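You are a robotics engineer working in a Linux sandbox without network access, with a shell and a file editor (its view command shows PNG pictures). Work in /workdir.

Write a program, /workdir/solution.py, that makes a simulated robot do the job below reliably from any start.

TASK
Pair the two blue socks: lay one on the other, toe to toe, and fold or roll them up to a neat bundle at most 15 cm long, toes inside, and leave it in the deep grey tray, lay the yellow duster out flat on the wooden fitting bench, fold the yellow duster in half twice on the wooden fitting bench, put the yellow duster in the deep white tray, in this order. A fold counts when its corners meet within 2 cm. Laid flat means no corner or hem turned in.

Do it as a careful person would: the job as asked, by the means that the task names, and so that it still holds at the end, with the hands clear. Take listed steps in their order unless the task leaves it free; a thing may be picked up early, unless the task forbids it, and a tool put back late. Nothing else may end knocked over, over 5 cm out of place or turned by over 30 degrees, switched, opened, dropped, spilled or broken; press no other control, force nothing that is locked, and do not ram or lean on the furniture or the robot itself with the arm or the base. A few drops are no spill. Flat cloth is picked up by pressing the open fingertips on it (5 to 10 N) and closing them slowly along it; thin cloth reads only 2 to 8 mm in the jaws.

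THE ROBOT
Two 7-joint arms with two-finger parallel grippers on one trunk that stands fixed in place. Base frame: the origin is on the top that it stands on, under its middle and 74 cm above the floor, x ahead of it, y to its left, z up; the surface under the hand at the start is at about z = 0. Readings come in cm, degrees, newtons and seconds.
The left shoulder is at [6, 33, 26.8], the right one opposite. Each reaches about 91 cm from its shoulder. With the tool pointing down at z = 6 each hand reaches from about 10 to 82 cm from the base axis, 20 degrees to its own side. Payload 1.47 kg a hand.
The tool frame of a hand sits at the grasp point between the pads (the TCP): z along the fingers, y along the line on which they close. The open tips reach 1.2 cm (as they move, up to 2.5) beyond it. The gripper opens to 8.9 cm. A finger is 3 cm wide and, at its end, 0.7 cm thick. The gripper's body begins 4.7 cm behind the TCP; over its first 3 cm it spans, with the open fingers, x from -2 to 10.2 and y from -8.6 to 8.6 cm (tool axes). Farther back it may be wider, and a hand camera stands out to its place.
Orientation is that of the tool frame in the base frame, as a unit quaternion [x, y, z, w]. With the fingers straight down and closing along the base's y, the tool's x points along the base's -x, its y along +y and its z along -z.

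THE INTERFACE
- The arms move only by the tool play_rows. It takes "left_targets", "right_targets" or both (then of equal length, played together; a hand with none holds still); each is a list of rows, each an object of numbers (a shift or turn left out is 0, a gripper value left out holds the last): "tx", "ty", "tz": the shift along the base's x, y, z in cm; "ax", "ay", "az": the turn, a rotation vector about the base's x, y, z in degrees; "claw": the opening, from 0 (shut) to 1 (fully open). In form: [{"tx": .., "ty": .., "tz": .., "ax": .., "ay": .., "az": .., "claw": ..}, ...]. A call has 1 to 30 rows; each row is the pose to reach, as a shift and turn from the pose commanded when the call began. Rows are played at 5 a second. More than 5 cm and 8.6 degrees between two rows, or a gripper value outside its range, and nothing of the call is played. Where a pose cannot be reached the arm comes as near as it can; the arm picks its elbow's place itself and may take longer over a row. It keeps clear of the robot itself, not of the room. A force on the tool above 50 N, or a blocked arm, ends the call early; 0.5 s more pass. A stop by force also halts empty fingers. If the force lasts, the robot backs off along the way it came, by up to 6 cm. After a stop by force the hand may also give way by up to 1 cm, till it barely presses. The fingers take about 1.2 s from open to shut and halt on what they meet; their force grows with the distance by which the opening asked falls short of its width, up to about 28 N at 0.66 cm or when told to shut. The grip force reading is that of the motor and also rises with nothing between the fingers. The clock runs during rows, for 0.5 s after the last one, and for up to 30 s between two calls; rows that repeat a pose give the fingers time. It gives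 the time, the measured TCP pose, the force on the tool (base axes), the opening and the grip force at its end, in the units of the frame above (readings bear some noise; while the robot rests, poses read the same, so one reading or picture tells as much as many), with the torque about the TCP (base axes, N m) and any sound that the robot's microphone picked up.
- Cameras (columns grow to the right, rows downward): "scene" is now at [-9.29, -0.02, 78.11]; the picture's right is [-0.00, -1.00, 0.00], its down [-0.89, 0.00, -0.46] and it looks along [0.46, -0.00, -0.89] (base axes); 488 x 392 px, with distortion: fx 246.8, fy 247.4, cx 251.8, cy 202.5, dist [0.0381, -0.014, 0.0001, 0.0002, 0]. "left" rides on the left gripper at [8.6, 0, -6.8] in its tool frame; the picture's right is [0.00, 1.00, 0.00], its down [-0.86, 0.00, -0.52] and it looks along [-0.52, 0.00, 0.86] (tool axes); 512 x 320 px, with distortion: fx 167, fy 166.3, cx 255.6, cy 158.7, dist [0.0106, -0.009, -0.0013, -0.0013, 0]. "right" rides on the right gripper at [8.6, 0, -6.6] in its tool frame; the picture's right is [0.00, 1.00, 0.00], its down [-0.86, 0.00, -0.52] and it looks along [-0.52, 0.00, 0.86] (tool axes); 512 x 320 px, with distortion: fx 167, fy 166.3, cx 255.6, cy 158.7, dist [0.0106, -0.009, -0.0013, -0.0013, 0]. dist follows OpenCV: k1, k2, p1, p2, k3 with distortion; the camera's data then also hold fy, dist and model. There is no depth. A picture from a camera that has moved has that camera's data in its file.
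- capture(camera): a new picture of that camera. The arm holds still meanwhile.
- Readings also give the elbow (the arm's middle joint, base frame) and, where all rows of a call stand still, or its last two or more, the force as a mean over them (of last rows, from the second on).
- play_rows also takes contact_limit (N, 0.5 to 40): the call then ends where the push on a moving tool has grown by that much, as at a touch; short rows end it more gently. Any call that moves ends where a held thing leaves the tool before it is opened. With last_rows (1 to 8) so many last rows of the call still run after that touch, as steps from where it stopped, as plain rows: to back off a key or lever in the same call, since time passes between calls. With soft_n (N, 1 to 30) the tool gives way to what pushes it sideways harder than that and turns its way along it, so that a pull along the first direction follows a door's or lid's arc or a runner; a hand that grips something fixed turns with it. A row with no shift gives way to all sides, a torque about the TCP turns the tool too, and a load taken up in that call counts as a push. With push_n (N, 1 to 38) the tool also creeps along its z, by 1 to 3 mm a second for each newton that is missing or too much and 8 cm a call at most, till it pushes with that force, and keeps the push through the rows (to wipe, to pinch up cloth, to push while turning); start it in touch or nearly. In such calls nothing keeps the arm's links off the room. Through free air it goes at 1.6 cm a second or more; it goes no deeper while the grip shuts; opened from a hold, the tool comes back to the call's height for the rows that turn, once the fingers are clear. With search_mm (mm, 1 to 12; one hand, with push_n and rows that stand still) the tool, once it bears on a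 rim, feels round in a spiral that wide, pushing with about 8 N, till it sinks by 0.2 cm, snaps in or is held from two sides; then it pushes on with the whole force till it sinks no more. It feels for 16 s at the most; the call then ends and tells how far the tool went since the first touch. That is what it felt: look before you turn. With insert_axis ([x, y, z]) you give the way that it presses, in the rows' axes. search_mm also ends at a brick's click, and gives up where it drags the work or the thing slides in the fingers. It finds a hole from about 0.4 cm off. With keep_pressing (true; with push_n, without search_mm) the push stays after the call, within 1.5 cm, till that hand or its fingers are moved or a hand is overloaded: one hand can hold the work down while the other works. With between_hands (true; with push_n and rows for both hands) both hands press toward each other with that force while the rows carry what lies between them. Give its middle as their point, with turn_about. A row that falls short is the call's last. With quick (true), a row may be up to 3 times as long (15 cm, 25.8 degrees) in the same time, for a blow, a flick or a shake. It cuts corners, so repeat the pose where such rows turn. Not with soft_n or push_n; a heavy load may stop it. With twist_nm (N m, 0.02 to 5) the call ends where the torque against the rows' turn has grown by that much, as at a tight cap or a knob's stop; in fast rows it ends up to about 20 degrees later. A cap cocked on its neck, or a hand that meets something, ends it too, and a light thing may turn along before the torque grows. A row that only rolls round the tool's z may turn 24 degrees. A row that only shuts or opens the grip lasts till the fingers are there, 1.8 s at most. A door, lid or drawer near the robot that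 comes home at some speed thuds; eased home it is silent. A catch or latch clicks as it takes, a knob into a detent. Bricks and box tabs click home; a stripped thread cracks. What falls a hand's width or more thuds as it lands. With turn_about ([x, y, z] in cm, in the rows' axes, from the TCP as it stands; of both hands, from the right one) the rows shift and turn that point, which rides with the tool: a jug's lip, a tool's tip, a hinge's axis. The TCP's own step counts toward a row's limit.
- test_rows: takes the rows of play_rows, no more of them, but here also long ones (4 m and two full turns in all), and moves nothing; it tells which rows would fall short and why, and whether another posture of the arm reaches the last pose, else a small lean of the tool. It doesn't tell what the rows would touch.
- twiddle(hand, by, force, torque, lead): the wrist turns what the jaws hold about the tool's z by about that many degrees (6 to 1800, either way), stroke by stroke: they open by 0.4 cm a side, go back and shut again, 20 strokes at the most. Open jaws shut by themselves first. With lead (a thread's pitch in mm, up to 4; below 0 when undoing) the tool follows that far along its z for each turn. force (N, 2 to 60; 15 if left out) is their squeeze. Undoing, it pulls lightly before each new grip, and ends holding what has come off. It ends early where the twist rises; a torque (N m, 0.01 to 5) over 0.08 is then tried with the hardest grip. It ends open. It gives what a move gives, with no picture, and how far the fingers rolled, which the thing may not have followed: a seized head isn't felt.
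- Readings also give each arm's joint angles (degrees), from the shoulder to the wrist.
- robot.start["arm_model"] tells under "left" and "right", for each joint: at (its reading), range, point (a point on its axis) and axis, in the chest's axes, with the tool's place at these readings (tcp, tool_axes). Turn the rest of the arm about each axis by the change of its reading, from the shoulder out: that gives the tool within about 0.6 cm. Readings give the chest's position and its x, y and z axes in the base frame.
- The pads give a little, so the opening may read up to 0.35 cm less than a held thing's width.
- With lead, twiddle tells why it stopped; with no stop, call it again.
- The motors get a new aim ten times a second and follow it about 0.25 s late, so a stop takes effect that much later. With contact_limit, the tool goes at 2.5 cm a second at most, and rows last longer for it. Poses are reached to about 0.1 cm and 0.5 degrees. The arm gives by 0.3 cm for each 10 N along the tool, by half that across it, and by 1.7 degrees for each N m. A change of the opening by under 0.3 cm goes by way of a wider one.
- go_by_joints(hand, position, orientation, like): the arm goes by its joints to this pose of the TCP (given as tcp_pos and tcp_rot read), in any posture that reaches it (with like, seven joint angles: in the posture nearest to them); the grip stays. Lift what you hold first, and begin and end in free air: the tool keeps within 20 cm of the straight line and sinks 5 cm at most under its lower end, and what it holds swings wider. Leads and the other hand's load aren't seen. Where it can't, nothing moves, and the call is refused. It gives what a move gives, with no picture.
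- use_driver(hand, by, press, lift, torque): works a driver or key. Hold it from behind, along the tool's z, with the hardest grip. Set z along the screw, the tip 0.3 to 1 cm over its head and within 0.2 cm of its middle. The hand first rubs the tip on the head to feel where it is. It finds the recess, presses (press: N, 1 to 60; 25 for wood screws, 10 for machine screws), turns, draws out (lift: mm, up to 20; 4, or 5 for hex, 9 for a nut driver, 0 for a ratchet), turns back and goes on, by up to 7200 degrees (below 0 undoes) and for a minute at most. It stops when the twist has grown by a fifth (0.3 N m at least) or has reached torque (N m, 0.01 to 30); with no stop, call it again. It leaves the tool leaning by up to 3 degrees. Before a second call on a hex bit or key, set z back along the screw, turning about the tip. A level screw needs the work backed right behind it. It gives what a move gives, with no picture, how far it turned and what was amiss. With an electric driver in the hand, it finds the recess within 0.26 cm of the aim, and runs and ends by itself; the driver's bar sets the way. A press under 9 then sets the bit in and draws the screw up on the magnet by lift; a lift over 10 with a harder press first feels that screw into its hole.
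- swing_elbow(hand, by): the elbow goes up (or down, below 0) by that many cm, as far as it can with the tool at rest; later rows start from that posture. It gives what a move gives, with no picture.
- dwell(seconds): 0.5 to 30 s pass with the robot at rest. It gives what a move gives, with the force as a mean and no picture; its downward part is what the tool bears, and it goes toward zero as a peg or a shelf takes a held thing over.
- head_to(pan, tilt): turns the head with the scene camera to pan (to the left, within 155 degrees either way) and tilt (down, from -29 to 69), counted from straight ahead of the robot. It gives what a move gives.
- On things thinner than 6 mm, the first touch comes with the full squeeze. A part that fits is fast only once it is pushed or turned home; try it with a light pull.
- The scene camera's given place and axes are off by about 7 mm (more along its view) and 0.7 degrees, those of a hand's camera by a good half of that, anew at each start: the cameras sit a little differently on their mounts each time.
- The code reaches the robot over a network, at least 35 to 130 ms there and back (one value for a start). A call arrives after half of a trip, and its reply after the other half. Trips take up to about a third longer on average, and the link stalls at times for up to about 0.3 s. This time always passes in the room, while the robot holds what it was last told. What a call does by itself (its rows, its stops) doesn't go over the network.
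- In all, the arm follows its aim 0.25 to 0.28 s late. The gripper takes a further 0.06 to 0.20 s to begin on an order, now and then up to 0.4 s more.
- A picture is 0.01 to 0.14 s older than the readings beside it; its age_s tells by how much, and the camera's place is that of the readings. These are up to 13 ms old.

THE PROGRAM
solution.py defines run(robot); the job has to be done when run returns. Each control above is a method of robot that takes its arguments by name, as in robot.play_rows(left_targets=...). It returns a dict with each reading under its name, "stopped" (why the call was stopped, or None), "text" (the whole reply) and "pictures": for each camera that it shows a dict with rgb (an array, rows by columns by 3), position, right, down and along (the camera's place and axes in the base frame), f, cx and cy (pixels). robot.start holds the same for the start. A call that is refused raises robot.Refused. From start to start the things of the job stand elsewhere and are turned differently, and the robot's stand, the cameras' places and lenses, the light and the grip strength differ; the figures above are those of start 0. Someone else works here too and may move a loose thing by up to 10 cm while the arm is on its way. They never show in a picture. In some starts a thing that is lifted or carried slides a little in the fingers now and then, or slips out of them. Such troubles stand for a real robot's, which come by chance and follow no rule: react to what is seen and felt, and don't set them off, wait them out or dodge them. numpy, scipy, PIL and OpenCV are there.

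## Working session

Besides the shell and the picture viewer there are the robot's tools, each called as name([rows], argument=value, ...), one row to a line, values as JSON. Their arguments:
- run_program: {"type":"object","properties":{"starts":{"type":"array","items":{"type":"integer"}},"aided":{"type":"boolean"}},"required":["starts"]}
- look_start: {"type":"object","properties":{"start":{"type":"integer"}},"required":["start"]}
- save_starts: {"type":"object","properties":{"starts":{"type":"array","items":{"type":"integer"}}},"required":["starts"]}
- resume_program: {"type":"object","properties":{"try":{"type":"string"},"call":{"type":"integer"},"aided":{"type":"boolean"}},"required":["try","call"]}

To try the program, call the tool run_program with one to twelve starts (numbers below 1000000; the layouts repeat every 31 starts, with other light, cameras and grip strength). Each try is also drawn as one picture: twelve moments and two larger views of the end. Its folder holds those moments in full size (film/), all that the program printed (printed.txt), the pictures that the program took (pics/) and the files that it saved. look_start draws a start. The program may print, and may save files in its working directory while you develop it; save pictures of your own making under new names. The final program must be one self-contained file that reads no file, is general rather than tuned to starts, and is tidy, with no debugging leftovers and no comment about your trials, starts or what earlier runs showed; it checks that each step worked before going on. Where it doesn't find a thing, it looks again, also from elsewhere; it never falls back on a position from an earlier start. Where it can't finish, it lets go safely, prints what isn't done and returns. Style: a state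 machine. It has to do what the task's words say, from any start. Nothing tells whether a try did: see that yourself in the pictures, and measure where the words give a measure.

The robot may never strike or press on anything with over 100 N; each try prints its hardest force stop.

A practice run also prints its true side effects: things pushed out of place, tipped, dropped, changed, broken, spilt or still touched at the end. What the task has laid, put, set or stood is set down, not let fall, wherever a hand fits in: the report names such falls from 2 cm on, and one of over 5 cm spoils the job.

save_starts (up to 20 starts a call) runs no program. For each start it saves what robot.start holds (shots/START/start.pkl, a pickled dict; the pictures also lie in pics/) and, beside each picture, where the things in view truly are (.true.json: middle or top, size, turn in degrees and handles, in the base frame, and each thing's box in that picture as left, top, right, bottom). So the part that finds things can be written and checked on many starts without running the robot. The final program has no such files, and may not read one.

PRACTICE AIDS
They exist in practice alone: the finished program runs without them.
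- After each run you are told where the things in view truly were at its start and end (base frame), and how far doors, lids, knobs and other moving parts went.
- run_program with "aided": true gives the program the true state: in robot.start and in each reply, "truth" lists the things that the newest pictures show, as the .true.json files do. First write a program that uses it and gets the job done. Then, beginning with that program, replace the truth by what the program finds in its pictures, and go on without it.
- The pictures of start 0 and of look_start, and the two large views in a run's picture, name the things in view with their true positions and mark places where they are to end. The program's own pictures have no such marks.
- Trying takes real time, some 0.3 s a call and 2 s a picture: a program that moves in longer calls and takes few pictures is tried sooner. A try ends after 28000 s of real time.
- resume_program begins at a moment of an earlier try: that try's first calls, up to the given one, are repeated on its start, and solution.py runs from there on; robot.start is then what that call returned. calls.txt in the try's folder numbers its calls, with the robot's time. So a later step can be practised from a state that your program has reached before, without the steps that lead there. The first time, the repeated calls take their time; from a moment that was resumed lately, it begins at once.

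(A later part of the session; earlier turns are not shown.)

```bash
cd /workdir; cat src/e_job.py src/z_run.py
```

```text
# --------------------------------------------------------------------------------------------
# The job
# --------------------------------------------------------------------------------------------

PANS = (-70.0, 70.0, 0.0)
COLOUR = {"socks": is_blue, "duster": is_yellow}
BUNDLE_LENGTH = 15.0
FLAT_AREA = 780.0           # the least that the duster covers when nothing of it is turned in
PEEL_INSET, PEEL_PRESS, PEEL_HEIGHT = 2.8, 0.25, 24.0
FRESH_STARTS = 3            # how often a badly folded duster is opened again
ATTEMPTS = {"survey": 3, "draw_sock": 5, "lay_out_sock": 4, "stack_socks": 4, "fold_toes": 3, "fold_heels": 3, "stow_socks": 4,
            "drag_duster": 14, "spread_duster": 12, "fold_in_half": 6, "fold_in_quarter": 6, "stow_duster": 6, "peel_duster": 10}
SETBACKS = 15
STEPS = ("pairing the socks", "folding the socks to a bundle", "leaving the bundle in the grey tray", "laying the duster out flat",
         "folding the duster in half", "folding it in half again", "putting it in the white tray")


class Job:
    """The state machine. Each state returns the next one. The states that act are followed by an
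    inspection, which judges from a new picture how far the work has really come."""

    def __init__(self, robot):
        self.arms = Arms(robot)
        self.room = None
        self.inspection = self.survey
        self.done = 0           # how many of the steps have been seen to be done
        self.flaws = []         # what was left short of what is asked
        self.places = {}        # the box round each cloth where it is expected
        self.shapes = []        # the patches of the cloth that was looked at last
        self.sock_area = self.sock_length = None
        self.stack = None
        self.leg = None         # direction from the socks' heels to their cuffs
        self.sites = self.spread = None
        self.corners = []       # of the duster, to take it by
        self.halving = None
        self.least_score = -3.0     # of a plan for its folds; below that it is laid out elsewhere
        self.folds = []         # the direction in which each of its folds went
        self.areas = []         # that it covered after each attempt to open it
        self.fresh_starts = 0

    # Finding things ---------------------------------------------------------------------------

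    def patches(self, view, name, around, half=45.0):
        return [shape for shape in cloth_in(view, COLOUR[name], around, half=half) if self.room.bench.distance(shape.centre) < 3.0]

    def find(self, name):
        """The patches of a cloth, all of it in view of a hand's camera."""
        place = self.places[name]
        for _ in range(4):
            shapes = self.patches(self.arms.look(replace(place, size=place.size + 5.0)), name, place.centre)
            if not shapes:
                place = self.search(name)
                continue
            outline = np.vstack([shape.outline for shape in shapes])
            place = self.places[name] = Box.around(outline)
            if all(shape.whole for shape in shapes):
                return shapes
            cut = np.vstack([shape.outline[shape.unseen] for shape in shapes])
            place = Box.around(np.vstack([outline, cut + 8.0 * direction(cut - place.centre)]))
        raise Setback(f"no clear view of the {name}")

    def search(self, name, views=()):
        """Roughly where a cloth is: from the head's pictures, else from a hand that goes over the bench."""
        bench = self.room.bench
        if not views:
            self.arms.travel({})
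            views = [self.arms.scene(pan) for pan in PANS]
        tiles = (self.arms.look(Box(bench.centre + unit(bench.angle) * along, bench.angle, np.array([30.0, 50.0])))
                 for along in (45.0, -45.0, 15.0, -15.0))
        for group in chain([views], ([tile] for tile in tiles)):
            outlines = [shape.outline for view in group for shape in self.patches(view, name, bench.centre, 80.0)]
            if outlines:
                return Box.around(np.vstack(outlines))
        raise Setback(f"the {name} cannot be found")

    def find_trays(self, views=()):
        """Looks at the places where the bench has not been seen bare until both trays are found."""
        found, grid = [], Grid(self.room.bench.centre, 80.0, 1.0)
        unseen = Room(self.room.bench).free(grid.points) > 0
        reachable = np.max([self.room.margin(hand, Pose(grid.points, 1.0, heading(grid.points - SHOULDER[hand][:2]),
                                                        direction(grid.points - SHOULDER[hand][:2]) * lean))
                            for hand in HANDS for lean in (-25.0, 0.0, 25.0)], axis=0) > 0
        for _ in range(10):
            for view in views:
                surfaces = Surfaces(view, grid, 0.0)
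                unseen &= ~ndimage.binary_opening(surfaces.wood | surfaces.cloth)
            spot = grid.points.reshape(-1, 2)[(ndimage.distance_transform_edt(unseen) * np.where(reachable, 1.0, 0.3)).argmax()]
            views = [self.arms.look(Box(spot, 0.0, np.full(2, TRAY_SIDE)))]
            unseen &= norm(grid.points - spot) > 3.0
            for whiteness, tray in trays_in(views[0], self.room.bench, spot):
                if norm(tray.centre - spot) < 16.0 and all(norm(tray.centre - known.centre) > 12.0 for _, known in found):
                    found.append((whiteness, tray))
                    unseen &= tray.distance(grid.points) > 1.0
            if len(found) >= 2:
                found.sort(key=lambda entry: entry[0])
                self.room.trays = {"grey": found[0][1], "white": found[-1][1]}
                return
        raise Setback("the trays cannot be found")

    def find_tray(self, name):
        """Looks at a tray again, which someone may have moved."""
        for _ in range(3):
            old = self.room.trays[name]
            view = self.arms.look(replace(old, size=old.size + 4.0))
            trays = [tray for whiteness, tray in trays_in(view, self.room.bench, old.centre)
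                     if norm(tray.centre - old.centre) < 14.0 and whiteness * (1 if name == "white" else -1) > -1.0]
            if not trays:
                self.find_trays()
                continue
            tray = self.room.trays[name] = min(trays, key=lambda tray: norm(tray.centre - old.centre))
            if norm(tray.centre - old.centre) < 3.0:
                return tray
        raise Setback(f"no clear view of the {name} tray")

    def in_tray(self, name):
        return self.find_tray(name).distance(self.shapes[0].outline).max() < 0.8

    # Handling ---------------------------------------------------------------------------------

    def sight(self, name, shape, poses, spots, opening):
        """Brings the hands over poses; returns by how much a close look corrects a spot of the outline for each."""
        self.arms.travel(poses, {hand: opening for hand in poses})
        shifts = {hand: shift_since(shape, self.arms.picture(hand), COLOUR[name], spots[hand]) for hand in poses}
        if any(shift is None for shift in shifts.values()):
            raise Setback(f"the {name} moved")
        return shifts

    def sight_targets(self, poses, spots, opening):
        """The same for the spots on which a fold is to land, which stay as they are if the hands cannot get over them."""
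        with suppress(NoWay):
            return self.sight("duster", self.shapes[0], poses, spots, opening)
        return {hand: np.zeros(2) for hand in poses}

    def reach_for(self, name, shape, grips, opening):
        """Brings the hands over their grips; returns the grips as corrected by a close look."""
        shifts = self.sight(name, shape, grips, {hand: grip.xy for hand, grip in grips.items()}, opening)
        return {hand: grip.shifted(shifts[hand]) for hand, grip in grips.items()}

    def take(self, name, shape, grips, opening, top=1.0, press=PRESS):
        grips = self.reach_for(name, shape, grips, opening)
        self.arms.pinch(grips, top, press)
        return grips

    def take_edge(self, name, flap, hand, grip, inward):
        self.arms.scoop(self.reach_for(name, self.shapes[0], {hand: grip}, flap.opening), inward, flap)

    def trail(self, hand, path):
        """Takes a pinched sock along a hanging path and lets it go."""
        for part, step in ((path[:4], 3.5), (path[4:5], 2.0), (path[5:], 2.5)):
            self.arms.glide({hand: part}, step)
            self.arms.check_hold([hand])
        self.arms.let_go([hand], TOE_JAWS)

    def fold_over(self, name, flap, inward, hand, grip, goal):
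        """Carries the layers at an edge over to a goal."""
        self.take_edge(name, flap, hand, grip, inward)
        self.arms.glide({hand: fold_path(self.arms.pose(hand), goal, flap.height, flap.lean)}, 2.0)
        self.arms.check_hold([hand])
        self.release(hand, flap, inward)

    def release(self, hand, flap, inward):
        self.arms.open_from(hand, inward if flap.lean > 10 else -inward, flap.jaws)
        pose = self.arms.pose(hand)
        back = -pose.axes()[2] * 4.0
        self.arms.glide({hand: [pose.shifted(back[:2], back[2]), replace(pose.shifted(back[:2], 9.0), lean=np.zeros(2))]}, 2.0)

    def stow(self, name, flap, inward, tray_name):
        """Takes a folded cloth by an edge and lays it in a tray; returns the angle by which it was turned."""
        size, tray = self.shapes[0].extent(inward), self.room.trays[tray_name]
        hanging = size[0] - flap.bite
        _, hand, grip, side = plan_stow(self.room, flap, self.shapes[0].end(-inward), inward, size, tray)
        self.take_edge(name, flap, hand, grip, inward)
        upright = replace(self.arms.pose(hand), lean=np.zeros(2))
        self.arms.glide({hand: [upright.shifted(inward * 0.2 * up, up) for up in (2.0, max(hanging + 3.0, CLEAR))]}, 1.5)
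        for _ in range(3):
            _, place, lying = plan_place(self.room, hand, tray, flap, size, side)
            path = lay_path(place, lying, hanging)
            self.arms.travel({hand: replace(path[0], z=hanging + TRAY_HEIGHT + 4.0)})
            self.arms.check_hold([hand])
            if not tray_gone(self.arms.picture(hand), tray):
                self.places[name] = tray
                self.arms.glide({hand: path}, 1.2)
                self.arms.open_from(hand, lying, flap.jaws)
                self.arms.glide({hand: [self.arms.pose(hand).shifted(up=up) for up in (4.0, 10.0)]}, 2.0)
                return heading(lying) - heading(inward)
            tray = self.find_tray(tray_name)
        raise Setback(f"the {tray_name} tray is not where it was seen")

    def put_down(self):
        """Sets whatever the hands hold down on the bench, and lets go."""
        shut = [hand for hand in HANDS if self.arms.holds(hand)]
        holding = [hand for hand in shut if self.arms.width(hand) > EMPTY]
        with suppress(Setback):
            if len(holding) == 1 and self.arms.pose(holding[0]).z > CLEAR:
                pose = self.arms.pose(holding[0])
                self.arms.travel({holding[0]: plan_rest(self.room, holding[0], pose.xy, pose.z)})
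        with suppress(Setback):
            if holding:
                self.arms.feel({hand: self.room.within_reach(hand, replace(self.arms.pose(hand), z=1.5)) for hand in holding}, 0.5, 4.0)
        with suppress(Setback):
            if shut:
                self.arms.let_go(shut, 4.5)

    # States: the survey and the socks ---------------------------------------------------------

    def survey(self):
        views = [self.arms.scene(pan) for pan in PANS]
        bench = bench_in(views)
        if bench is None:
            raise Setback("the bench cannot be found")
        self.room = self.arms.room = Room(bench)
        for view in views:
            view.balance(bench)
        self.arms.travel({})
        self.places = {name: self.search(name, views) for name in COLOUR}
        self.find_trays(views)
        return self.inspect_socks

    def inspect_socks(self):
        self.inspection = self.inspect_socks
        self.shapes = self.find("socks")
        singles = (self.shapes if len(self.shapes) > 1 else self.shapes[0].cut_at_notches())[:2]
        area, length = sum(shape.area for shape in self.shapes), self.shapes[0].box.size[0]
        if self.stack is None:
            self.sock_area, self.sock_length = area / 2, max(single.box.size[0] for single in singles)
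        if len(self.shapes) > 1 or area > 1.25 * self.sock_area or length > self.sock_length + 3.0:
            self.done = 0
            if len(singles) < 2 or any(single.area < 0.8 * self.sock_area or single.box.size[0] < 0.85 * self.sock_length for single in singles):
                return self.lay_out_sock
            self.stack = plan_stack(self.room, [Sock(single) for single in singles])
            return self.draw_sock if self.stack.cramped(self.room) else self.stack_socks
        self.done = 1
        if length > 0.8 * self.sock_length:
            return self.fold_toes
        stowed = length < TRAY_SIDE and self.in_tray("grey")
        if length > BUNDLE_LENGTH + 2.0 and not stowed:
            return self.fold_heels
        self.done = 2
        if not stowed:
            return self.stow_socks
        if length > BUNDLE_LENGTH + 0.5:
            self.flaws.append(f"the socks' bundle is {length:.0f} cm long")
        self.done = 3
        return self.inspect_duster

    def draw_sock(self):
        """Draws a sock's toe away from a tray, so that the hand fits in."""
        sock, lean, other = self.stack.cramped(self.room)[0]
        hand, grip, shift = plan_draw(self.room, sock, lean, other)
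        grip = self.take("socks", sock.shape, {hand: grip}, TOE_JAWS)[hand]
        self.arms.glide({hand: [grip.shifted(up=1.5), grip.shifted(shift, 1.5), grip.shifted(shift, 0.8)]}, 1.2)
        self.arms.let_go([hand], TOE_JAWS + 1.0)
        return self.inspect_socks

    def lay_out_sock(self):
        """Takes a sock that lies crumpled or askew by its farthest end, and lays it out beside the other again."""
        if self.stack is None:
            raise Setback("the two socks cannot be told apart")
        distance = self.stack.lower.shape.distance
        shape = max(self.shapes, key=lambda shape: distance(shape.outline).max())
        end = shape.outline[distance(shape.outline).argmax()]
        inward = direction(shape.points[norm(shape.points - end) < 7.0].mean(axis=0) - end)
        hand, grip, path = plan_lay_out(self.room, end, inward, self.stack.upper)
        self.take("socks", shape, {hand: grip}, TOE_JAWS, 2.5)
        self.places["socks"] = Box.around(np.vstack([self.stack.upper.shape.outline, self.stack.lower.shape.outline]))
        self.trail(hand, path)
        return self.inspect_socks

    def stack_socks(self):
        plan = self.stack
        grip = self.take("socks", plan.upper.shape, {plan.hand: plan.grip}, TOE_JAWS)[plan.hand]
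        self.leg = plan.lower.leg
        self.trail(plan.hand, plan.path(grip))
        self.places["socks"] = plan.lower.shape.box
        return self.inspect_socks

    def fold_toes(self):
        pair = Sock(self.shapes[0], self.leg)
        self.leg = pair.leg
        place = pair.cuff - pair.leg * TOES_SHORT + left_of(pair.leg) * pair.heel_side * TOES_ASIDE
        inward = direction(place - pair.toe)
        self.fold_over("socks", TOES, inward, *plan_flap(self.room, TOES, pair.toe, inward, place)[1:])
        self.places["socks"] = Box((pair.bend + pair.cuff) / 2, heading(pair.leg), np.array([24.0, 12.0]))
        return self.inspect_socks

    def fold_heels(self):
        shape = self.shapes[0]
        leg = self.leg = unit(wrap(shape.box.angle, heading(self.leg), 180.0))
        self.fold_over("socks", HEELS, leg, *plan_flap(self.room, HEELS, shape.end(-leg), leg, shape.end(leg))[1:])
        return self.inspect_socks

    def stow_socks(self):
        self.leg = turned(self.leg, self.stow("socks", BUNDLE, self.leg, "grey"))
        return self.inspect_socks

    # States: the duster -----------------------------------------------------------------------

    def inspect_duster(self):
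        self.inspection = self.inspect_duster
        self.shapes = self.find("duster")
        shape = self.shapes[0]
        self.corners = square_corners(shape)
        if self.corners and shape.area > FLAT_AREA and shape.box.size[1] > 0.9 * shape.box.size[0]:
            self.done, self.folds, self.areas = 4, [], []
            score, self.halving = plan_halving(self.room, self.corners)
            if score > self.least_score:
                return self.fold_in_half
            self.least_score -= 3.0
        stowed = shape.area < TRAY_SIDE ** 2 and self.in_tray("white") if len(self.folds) == 2 else False
        if len(self.folds) == 2 and self.fold_counts(shape, 1):
            self.folds.pop()
        if self.folds and (self.fold_counts(shape, len(self.folds)) or self.accept(shape)):
            self.done = 4 + len(self.folds) + stowed
            return None if stowed else self.stow_duster if len(self.folds) == 2 else self.fold_in_quarter
        self.done = 3
        self.corners = shape.corners()
        self.areas.append(shape.area)
        stuck = len(self.areas) > 2 and max(self.areas[-2:]) < 1.08 * self.areas[-3]
        if self.folds or stuck or self.room.trays["white"].distance(shape.centre) < 0:
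            return self.peel_duster
        self.sites = self.sites or Sites(self.room)
        self.spread = plan_spread(self.room, self.sites, self.corners)
        return self.spread_duster if self.spread else self.drag_duster

    def fold_counts(self, shape, folds):
        """Whether the duster's outline is that of so many good folds."""
        over = unit(wrap(shape.box.angle, heading(self.folds[0]), 90.0))
        expected = self.halving.half.size[::-1] / [1, folds] + [0.5, 0.7 * folds]
        return np.abs(shape.extent(over) - expected).max() < 1.3 and shape.area > 0.88 * shape.box.size.prod()

    def accept(self, shape):
        """When no fresh start is left, a fold that is out is noted and kept."""
        if self.fresh_starts < FRESH_STARTS or shape.area > 2.6 * self.halving.half.size.prod() / 2 ** len(self.folds):
            return False
        self.flaws.append("the duster's corners may be more than 2 cm apart")
        return True

    def peel_duster(self):
        """Opens a doubled duster: lifts its top layer alone, from a little inside a corner."""
        shape = self.shapes[0]
        corners = [corner for corner in self.corners if all((corner.xy - shape.centre) @ over > 0 for over in self.folds)] or self.corners
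        self.fresh_starts += bool(self.folds)
        self.folds, self.areas = [], []
        self.pull([replace(corner, xy=corner.xy + corner.inward * PEEL_INSET) for corner in corners], 4.0, PEEL_PRESS, PEEL_HEIGHT)
        return self.inspect_duster

    def drag_duster(self):
        """Pulls the duster along by a corner, which opens it and shows its other corners."""
        self.pull(self.corners, 2.0, PRESS, 6.0)
        return self.inspect_duster

    def pull(self, corners, top, press, height):
        plans = [(plan_drag(self.room, corner), corner) for corner in corners]
        _, hand, grip, end = best((score + 8 * corner.quality() - 8 * (corner.quality() < 0.02), *plan) for (score, *plan), corner in plans)
        grip = self.take("duster", self.shapes[0], {hand: grip}, CORNER_JAWS, top, press)[hand]
        length, way = norm(end.xy - grip.xy), direction(end.xy - grip.xy)
        self.places["duster"] = Box(end.xy - 14.0 * way, heading(way), np.array([34.0, 26.0]))
        pull = [replace(end, xy=grip.xy + way * along, z=height) for along in (10.0, max(length - 0.8 * height, 11.0))]
        self.arms.glide({hand: [grip.shifted(up=height / 2), *pull, end]}, 3.5)
        self.arms.let_go([hand], CORNER_JAWS + 0.5)

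    def spread_duster(self):
        """Holds the duster up by two corners, draws its hem taut and trails it onto the bench."""
        plan = self.spread
        grips = self.take("duster", self.shapes[0], plan.grips, CORNER_JAWS, 1.5)
        self.places["duster"] = Box(plan.centre, heading(plan.ahead), np.full(2, SIDE))
        self.arms.glide(plan.carry(grips), 3.5)
        self.arms.check_hold(HANDS)
        self.arms.feel({hand: self.room.within_reach(hand, pose) for hand, pose in plan.hanging(SIDE + 4.0).items()}, 0.2, 2.5)
        gap = norm(self.arms.pose("left").xy - self.arms.pose("right").xy) - 0.4
        self.arms.glide({hand: [pose] for hand, pose in plan.hanging(gap).items()}, 2.5)
        self.arms.glide(plan.lay(gap), 2.5)
        self.arms.let_go(HANDS, CORNER_JAWS + 0.5)
        return self.inspect_duster

    def fold_in_half(self):
        shape, plan = self.shapes[0], self.halving
        above = {hand: replace(grip, xy=plan.goals[hand]) for hand, grip in plan.grips.items()}
        shifts = self.sight_targets(above, plan.targets, FLAT.opening)
        self.arms.scoop(self.reach_for("duster", shape, plan.grips, FLAT.opening), plan.over, FLAT)
        self.folds, self.places["duster"] = [plan.over], plan.half
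        paths = {hand: fold_path(self.arms.pose(hand), plan.goals[hand] + shifts[hand], FLAT.height) for hand in HANDS}
        slack = {hand: -0.3 * SIGN[hand] * unit(plan.half.angle) for hand in HANDS}
        self.arms.glide({hand: [pose.shifted(slack[hand]) for pose in path[:-1]] + path[-1:] for hand, path in paths.items()}, 2.5)
        self.arms.let_go(HANDS, FLAT.jaws)
        return self.inspect_duster

    def fold_in_quarter(self):
        shape, (hem, depth) = self.shapes[0], self.halving.half.size
        over = unit(wrap(shape.box.angle, heading(self.halving.second), 180.0))
        hems = unit(wrap(shape.box.angle, heading(self.folds[0]), 90.0))
        edge, place = shape.end(-over) - hems, shape.end(over) - hems
        _, hand, grip, goal = plan_flap(self.room, HALVED, edge, over, place + SWERVE @ [over, hems] * (2 * depth > hem))
        shift = self.sight_targets({hand: replace(grip, xy=place - 3.0 * over)}, {hand: place}, HALVED.opening)[hand]
        self.folds = [hems, over]
        self.fold_over("duster", HALVED, over, hand, grip, goal + over * (shift @ over))
        self.places["duster"] = Box(shape.centre + 7.0 * over, shape.box.angle, np.full(2, SIDE / 2))
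        return self.inspect_duster

    def stow_duster(self):
        """Gathers a ridge along the diagonal to the loose corners, carries the duster by that, and draws it flat again in the tray."""
        shape, tray = self.shapes[0], self.room.trays["white"]
        ridge = unit(wrap(shape.box.angle + 45.0, heading(sum(self.folds)), 90.0))
        hand, grip, place = plan_transfer(self.room, shape.box.centre + ridge * GATHER_OFF, ridge, tray)
        self.take("duster", shape, {hand: grip}, GATHER_JAWS, 3.0, GATHER_PRESS)
        pinch = self.arms.pose(hand)
        self.arms.glide({hand: [pinch.shifted(up=up) for up in (2.0, CLEAR + 2.0)]}, 1.5)
        for _ in range(3):
            self.arms.travel({hand: replace(place, z=CLEAR + 2.0)})
            self.arms.check_hold([hand])
            if not tray_gone(self.arms.picture(hand), tray):
                self.places["duster"] = tray
                self.folds = [turned(over, place.turn - grip.turn) for over in self.folds]
                self.arms.glide({hand: [replace(place, z=TRAY_HEIGHT + 2.0)]}, 2.0)
                self.arms.feel({hand: replace(place, z=pinch.z + TRAY_FLOOR)}, 0.4, 12.0)
                self.arms.set_jaws({hand: self.arms.pose(hand)}, GATHER_JAWS)
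                self.arms.glide({hand: [replace(place, z=z) for z in (4.0, CLEAR)]}, 2.0)
                return self.inspect_duster
            old, tray = tray, self.find_tray("white")
            place = replace(place.shifted(tray.centre - old.centre), turn=place.turn + wrap(tray.angle - old.angle, 0.0, 90.0))
        raise Setback("the white tray is not where it was seen")


def run(robot):
    job = Job(robot)
    state, attempts, setbacks = job.survey, Counter(), []
    while state:
        name = state.__name__
        attempts[name] += 1
        if attempts[name] > ATTEMPTS.get(name, np.inf) or len(setbacks) > SETBACKS:
            print(f"Giving up at {name}." + (f" Last setback: {setbacks[-1]}." if setbacks else ""))
            break
        try:
            state = state()
            job.arms.leeway = 0.0
        except (Setback, ValueError) as setback:
            setbacks.append(setback)
            if isinstance(setback, NoWay) and state == job.inspection:
                job.arms.leeway = min(job.arms.leeway + 1.0, 3.0)
            job.put_down()
            state = job.inspection
    undone = [*STEPS[job.done:], *dict.fromkeys(job.flaws)]
    print("Not done: " + "; ".join(undone) + "." if undone else "The job is done.")
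```

```bash
cd /workdir; cat src/c_arms.py
```

```text
# --------------------------------------------------------------------------------------------
# Arms
# --------------------------------------------------------------------------------------------

PRESS = 0.45                # how far a pinch presses beyond the first touch
EMPTY = 0.15                # shut jaws that read less hold nothing


class Arms:
    """Moves, pinches and looks with either hand or both. Paths are given as {hand: [Pose, ...]}."""

    def __init__(self, robot):
        self.robot = robot
        self.room = None
        self.reading = robot.start
        self.aim = {hand: self.measured(hand) for hand in HANDS}
        self.opening = {hand: OPEN for hand in HANDS}
        self.leeway = 0.0       # how much of the arms' safety margin may be used up
        self.mount_errors = {hand: [] for hand in HANDS}

    def measured(self, hand):
        return np.array(self.reading[hand + "_tcp_pos"], float), Rotation.from_quat(self.reading[hand + "_tcp_rot"])

    def joints(self, hand):
        return np.array(self.reading[hand + "_joint angles"], float)

    def arm(self, hand):
        return Arm.at_joints(hand, self.joints(hand))

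    def force(self, hand):
        return np.array(self.reading.get(hand + "_mean force", self.reading[hand + "_ft_force"]), float)

    def width(self, hand):
        return float(self.reading[hand + "_gripper_width"])

    def holds(self, hand):
        return self.opening[hand] == 0.0

    def pose(self, hand):
        """The pose that a hand was told to take, with its turn counted the way that its wrist is wound."""
        pose = Pose.of_tool(*self.aim[hand], self.opening[hand])
        return replace(pose, turn=wrap(pose.turn, pose.turn - pose.roll(hand) + SIGN[hand] * self.joints(hand)[6]))

    def poses(self):
        return {hand: self.pose(hand) for hand in HANDS}

    def move(self, control, goals, **arguments):
        """Calls one of the robot's controls and returns why it stopped short of the goals, if it did."""
        try:
            self.reading = control(**arguments)
        except self.robot.Refused as refusal:
            raise NoWay(f"a move was refused: {refusal}")
        stopped = self.reading["stopped"]
        for hand in set(HANDS) - set(goals):
            if norm(self.measured(hand)[0] - self.aim[hand][0]) > 0.8:
                self.aim[hand] = self.measured(hand)
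        for hand, goal in goals.items():
            position, rotation = self.measured(hand)
            miss = norm(position - goal.tcp(self.opening[hand]))
            astray = stopped or miss > 0.8 or np.degrees((rotation * goal.rotation().inv()).magnitude()) > 3
            self.aim[hand] = (position, rotation) if astray else (goal.tcp(self.opening[hand]), goal.rotation())
            if miss > 2.0 and not stopped:
                stopped = f"the {hand} hand fell short"
        return stopped

    def play(self, rows, openings=None, **options):
        """Plays rows of poses, as many for each hand, with the jaws' opening for each row if it is to
        change. Returns why they were stopped, if they were."""
        def row(hand, pose, opening):
            position, rotation = self.aim[hand]
            values = (*(pose.tcp(opening) - position), *(pose.rotation() * rotation.inv()).as_rotvec(degrees=True), opening / OPEN)
            return dict(zip(("tx", "ty", "tz", "ax", "ay", "az", "claw"), map(float, values)))

        rows = {hand: list(zip(poses, repeat(self.opening[hand]) if openings is None else openings)) for hand, poses in rows.items()}
        for first in range(0, len(next(iter(rows.values()))), 30):
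            part = {hand: steps[first:first + 30] for hand, steps in rows.items()}
            targets = {hand + "_targets": [row(hand, *step) for step in steps] for hand, steps in part.items()}
            self.opening.update({hand: steps[-1][1] for hand, steps in part.items()})
            stopped = self.move(self.robot.play_rows, {hand: steps[-1][0] for hand, steps in part.items()}, **targets, **options)
            if stopped:
                return stopped
        return None

    def steer(self, rows, **options):
        """Plays rows as far as they keep the arms clear, and sets elbows right on the way where they drift."""
        stalls = 0
        while stalls < 3:
            counts = {hand: self.safe_rows(hand, rows[hand], alone=len(rows) == 1) for hand in rows}
            count = min(counts.values())
            stopped = self.play({hand: rows[hand][:count] for hand in rows}, **options)
            rows, stalls = {hand: rows[hand][count:] for hand in rows}, 1 if count else stalls + 1
            if stopped or not any(rows.values()):
                return stopped
            for hand in rows:
                if counts[hand] == count and stalls < 3:
                    self.set_elbow(hand, self.room.swivel[hand] + (stalls - 1) * SWIVEL / 2)
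        raise NoWay("an arm would touch something")

    def safe_rows(self, hand, rows, alone):
        """How many of the rows can be played before the elbow has to be set right."""
        postures = follow(hand, self.joints(hand), rows, self.opening[hand])
        arm, unclear = Arm.at_joints(hand, postures), ~self.clear(hand, postures, alone)
        drift = np.abs(arm.swivel() - self.room.swivel[hand])
        if not unclear.any() and drift.max() < max(drift[0] + 3.0, 22.0):
            return len(rows)
        return np.argmax(np.r_[unclear, True] | np.r_[False, (drift > 10.0) & (arm.tip[:, 2] > 2.5)])

    def set_elbow(self, hand, swivel):
        """Brings an elbow to a swivel, in steps so small that the hand stays where it is."""
        pose = self.pose(hand)
        for _ in range(6):
            start, lack = self.joints(hand), swivel - self.arm(hand).swivel()
            if abs(lack) < 4.0:
                return
            between = swivel - lack + np.clip(lack, -13.0, 13.0)
            ends = self.room.postures(hand, replace(pose, swivel=between - self.room.swivel[hand]), self.opening[hand])
            step = min(ends - start, key=lambda step: np.abs(step).max())
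            posture = follow(hand, start + step * min(25.0 / np.abs(step).max(), 1.0), [pose], self.opening[hand])[0]
            if np.abs(posture - start).max() > 35.0 or not self.clear(hand, sweep(start, posture), alone=True).all():
                return
            self.swing(hand, pose, posture)

    def glide(self, paths, step=4.4):
        """Moves through the poses, step cm a row at most. Both hands pass their poses together."""
        stopped = self.steer(self.room.rows(self.poses(), paths, step))
        if stopped:
            raise Setback(stopped)

    def feel(self, goals, step, force):
        """Moves toward the goals until a hand meets that much resistance; tells whether one did."""
        stopped = self.steer(in_rows(self.poses(), {hand: [goal] for hand, goal in goals.items()}, step), contact_limit=force)
        if stopped and "as much as was asked" not in stopped:
            raise Setback(stopped)
        return bool(stopped)

    def clear(self, hand, postures, alone):
        """Which postures keep an arm off the walls, and if it moves alone also off the other arm."""
        now, then, other = self.arm(hand), Arm.at_joints(hand, postures), self.arm(OTHER[hand])
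        off_other = then.gap(other) + self.leeway > min(now.gap(other) - 0.5, -3.0)
        off_walls = self.room.off_walls(then) + self.leeway > np.minimum(self.room.off_walls(now) - 0.2, -0.6)
        return off_walls.all(axis=-1) & (off_other | (not alone))

    def swing(self, hand, goal, posture):
        """Goes to a pose by the joints."""
        if not self.clear(hand, sweep(self.joints(hand), posture), alone=True).all():
            raise NoWay(f"the {hand} arm would touch something")
        stopped = self.move(self.robot.go_by_joints, {hand: goal}, hand=hand, position=goal.tcp(self.opening[hand]).tolist(),
                            orientation=goal.rotation().as_quat().tolist(), like=posture.tolist())
        if stopped:
            raise Setback(stopped)

    def itinerary(self, legs):
        """How cramped it is to take the hands to poses one after the other, and the swings that do it."""
        joints, total, swings = {hand: self.joints(hand) for hand in HANDS}, 0.0, []
        for hand, goal in legs:
            ends = self.room.postures(hand, goal, self.opening[hand])
            if norm(Arm.at_joints(hand, ends[0]).centres - Arm.at_joints(hand, joints[hand]).centres).max() > 1.5:
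                cramp, way = self.room.route(hand, joints[hand], ends, Arm.at_joints(OTHER[hand], joints[OTHER[hand]]))
                swings += [(hand, Arm.at_joints(hand, stop).pose(self.opening[hand]), stop) for stop in way[:-1]] + [(hand, goal, way[-1])]
                total, joints[hand] = total + cramp, way[-1]
        return total, swings

    def travel(self, goals, openings=()):
        """Takes hands through free air to their goals, one after the other, and a hand without one home."""
        goals = {hand: self.room.within_reach(hand, replace(goal, z=max(goal.z, CLEAR))) for hand, goal in goals.items()}
        goals, jaws = {**self.room.home, **goals}, {**self.opening, **dict(openings)}
        rising = {hand: [replace(now, z=max(now.z, CLEAR))] for hand, now in self.poses().items()
                  if now.z < CLEAR - 1.5 or jaws[hand] != self.opening[hand]}
        if rising:
            self.opening.update(jaws)
            self.glide(rising)
        plans = []
        for by_home, (first, second) in product((0, 1), OTHER.items()):
            plans.append(self.itinerary([(second, self.room.home[second])] * by_home + [(first, goals[first]), (second, goals[second])]))
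            if plans[-1][0] < 3 * STOP:
                break
        for hand, goal, posture in min(plans, key=lambda plan: plan[0])[1]:
            try:
                self.swing(hand, goal, posture)
            except NoWay:
                self.glide({hand: [unwound(hand, goal)]})

    def run_jaws(self, poses, openings):
        stopped = self.play(poses, openings)
        if stopped:
            raise Setback(stopped)

    def set_jaws(self, poses, opening, rest=1):
        """Slowly opens or closes the jaws with the fingertips kept at their height, then rests for some rows."""
        now = min(max(self.width(hand) for hand in poses), OPEN)
        openings = [*np.linspace(now, opening, 2 + int(abs(opening - now) / 0.9)), *[opening] * rest]
        self.run_jaws({hand: [pose] * len(openings) for hand, pose in poses.items()}, openings)

    def touch(self, grips, top):
        """Lowers the fingertips onto cloth that is no higher than top; returns how high each hand met it."""
        self.glide({hand: [replace(grip, z=top + 0.3)] for hand, grip in grips.items()}, 3.0)
        heights = {}
        for hand, grip in grips.items():
            self.feel({hand: replace(grip, z=-0.3)}, 0.4, 3.5)
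            heights[hand] = Pose.of_tool(*self.measured(hand), self.opening[hand]).z
        return heights

    def pinch(self, grips, top, press=PRESS):
        """Presses the open fingertips on cloth and closes them along it."""
        heights = self.touch(grips, top)
        self.set_jaws({hand: replace(grip, z=max(heights[hand] - press, 0.03)) for hand, grip in grips.items()}, 0.0, rest=2)
        self.check_hold(grips)

    def scoop(self, grips, inward, flap):
        """Takes layers of cloth by their edge: one fingertip presses them down and stays, while the
        other sweeps the edge in along the bench."""
        heights = self.touch(grips, flap.top)

        def pose(hand, width):
            tilt = min(np.degrees(np.arcsin(np.clip((heights[hand] - flap.sink) / (width + FINGER_END), 0.0, 1.0))), 22.0)
            return by_finger(grips[hand].xy + inward * flap.opening / 2, heights[hand] - flap.press, inward, grips[hand].turn, tilt, width)

        widths = [*np.linspace(flap.opening, flap.thickness, 2 + int((flap.opening - flap.thickness) / 0.45)), *[flap.thickness] * 4]
        down = in_rows(self.poses(), {hand: [pose(hand, flap.opening)] * 2 for hand in grips}, 0.5)
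        self.run_jaws(down, None)
        self.run_jaws({hand: [pose(hand, width) for width in widths] for hand in grips}, widths[:-4] + [0.0] * 4)
        self.check_hold(grips)

    def stroke(self, hand, pin, way, top, lift=0.4):
        """Holds cloth down with one finger while the other strokes it flat, away from there."""
        height = self.touch({hand: pin}, top)[hand] - 0.15
        widths = [*np.linspace(self.opening[hand], GATHER_JAWS, 14), GATHER_JAWS]
        poses = [by_finger(pin.xy, height, -way, pin.turn, -min(np.degrees(lift / width), 7.0), width) for width in widths]
        self.run_jaws({hand: poses}, widths)
        self.glide({hand: [poses[-1].shifted(up=up) for up in (3.0, 9.0)]}, 2.5)

    def check_hold(self, hands):
        for hand in hands:
            if self.width(hand) < EMPTY:
                raise Setback(f"the {hand} hand holds nothing")

    def let_go(self, hands, opening):
        poses = {hand: self.pose(hand) for hand in hands}
        self.set_jaws(poses, opening)
        self.glide({hand: [pose.shifted(up=3), pose.shifted(up=8)] for hand, pose in poses.items()}, 2.7)

    def open_from(self, hand, still, opening):
        """Opens the jaws so that the finger on one side stays where it is."""
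        pose, now = self.pose(hand), self.width(hand)
        across = pose.axes()[1] * np.sign(pose.axes()[1][:2] @ still)
        widths = [*np.linspace(now, opening, 2 + int((opening - now) / 0.6)), opening]
        self.run_jaws({hand: [pose.shifted(across[:2] * (now - width) / 2, across[2] * (now - width) / 2) for width in widths]}, widths)

    def scene(self, pan, tilt=66.0):
        self.move(self.robot.head_to, {}, pan=pan, tilt=tilt)
        return self.picture("scene")

    def picture(self, camera):
        view = View(self.robot.capture(camera=camera)["pictures"][camera])
        if camera != "scene":
            self.correct(view, camera)
            view.block(self.arm(OTHER[camera]))
            for base in SHOULDER.values():
                view.block(Balls([[*base[:2], z] for z in (3, 9, 15, 21, 27)], [6.0, 6.0, 6.5, 8.5, 10.0]))
        if self.room:
            view.balance(self.room.bench)
        return view

    def correct(self, view, hand):
        tcp, rotation = self.measured(hand)
        if self.width(hand) > OPEN - 0.1:
            error = view.mount_error(tcp, rotation)
            if error is not None:
                self.mount_errors[hand].append(error)
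        if self.mount_errors[hand]:
            view.position = view.position + rotation.apply(np.median(self.mount_errors[hand], axis=0))
        view.block_fingers(tcp, rotation, self.width(hand))

    def lookouts(self, hand, box):
        """The best poses from which a hand's camera has a box on the bench in view, clear of its fingers, each with its cost."""
        height, slant, roll = (v.ravel() for v in np.meshgrid((36.0, 44.0), np.arange(-24.0, 33.0, 8.0), np.arange(-135.0, 136.0, 22.5)))
        now, outward = self.pose(hand), direction(box.centre - SHOULDER[hand][:2])
        turn = heading(outward) + roll
        poses = Pose(np.zeros(2), 0.0, turn, unit(turn) * 13.0 + outward * slant[:, None])
        camera = raised(box.centre - outward * (height * np.tan(np.radians(slant)))[:, None], height)
        tool = np.stack(poses.axes(), -2)
        tip = camera - poses.tcp(OPEN) - CAMERA_IN_TOOL @ tool
        poses = replace(poses, xy=tip[:, :2], z=tip[:, 2])
        right, down, along = np.einsum("ct,ntb,nmb->cnm", CAMERA_AXES, tool, raised(box.corners(), 0.0) - camera[:, None])
        cut = np.max([np.abs(right) - 1.4 * along, -down - 0.88 * along, down - 0.13 * along], axis=(0, 2))
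        costs = (np.maximum(cut, 0.0) + height / 8 + np.abs(slant) / 4 + np.abs(turn - now.turn) / 90 + norm(poses.xy - now.xy) / 40
                 - 100 * np.minimum(self.room.margin(hand, poses, alone=True) - 1.5, 0.0))
        return [(costs[i], hand, poses.at(i)) for i in np.argsort(costs)[:4]]

    def look(self, box):
        """A picture of a part of the bench from above; by the hand that is holding something, if one is."""
        holding = [hand for hand in HANDS if self.holds(hand)]
        least, choice = np.inf, None
        for cost, hand, pose in sorted(chain(*(self.lookouts(hand, box) for hand in holding or HANDS)), key=lambda option: option[0]):
            if cost + 2 * STOP < least:
                ends = self.room.postures(hand, pose, OPEN)
                cost += 2 * self.room.route(hand, self.joints(hand), ends, self.room.idle[OTHER[hand]])[0]
                least, choice = min((least, choice), (cost, (hand, pose)), key=lambda option: option[0])
        hand, pose = choice
        self.travel({hand: pose, OTHER[hand]: self.room.aside(OTHER[hand], box, self.room.arm(hand, pose))}, {} if holding else {hand: OPEN})
        return self.picture(hand)
```

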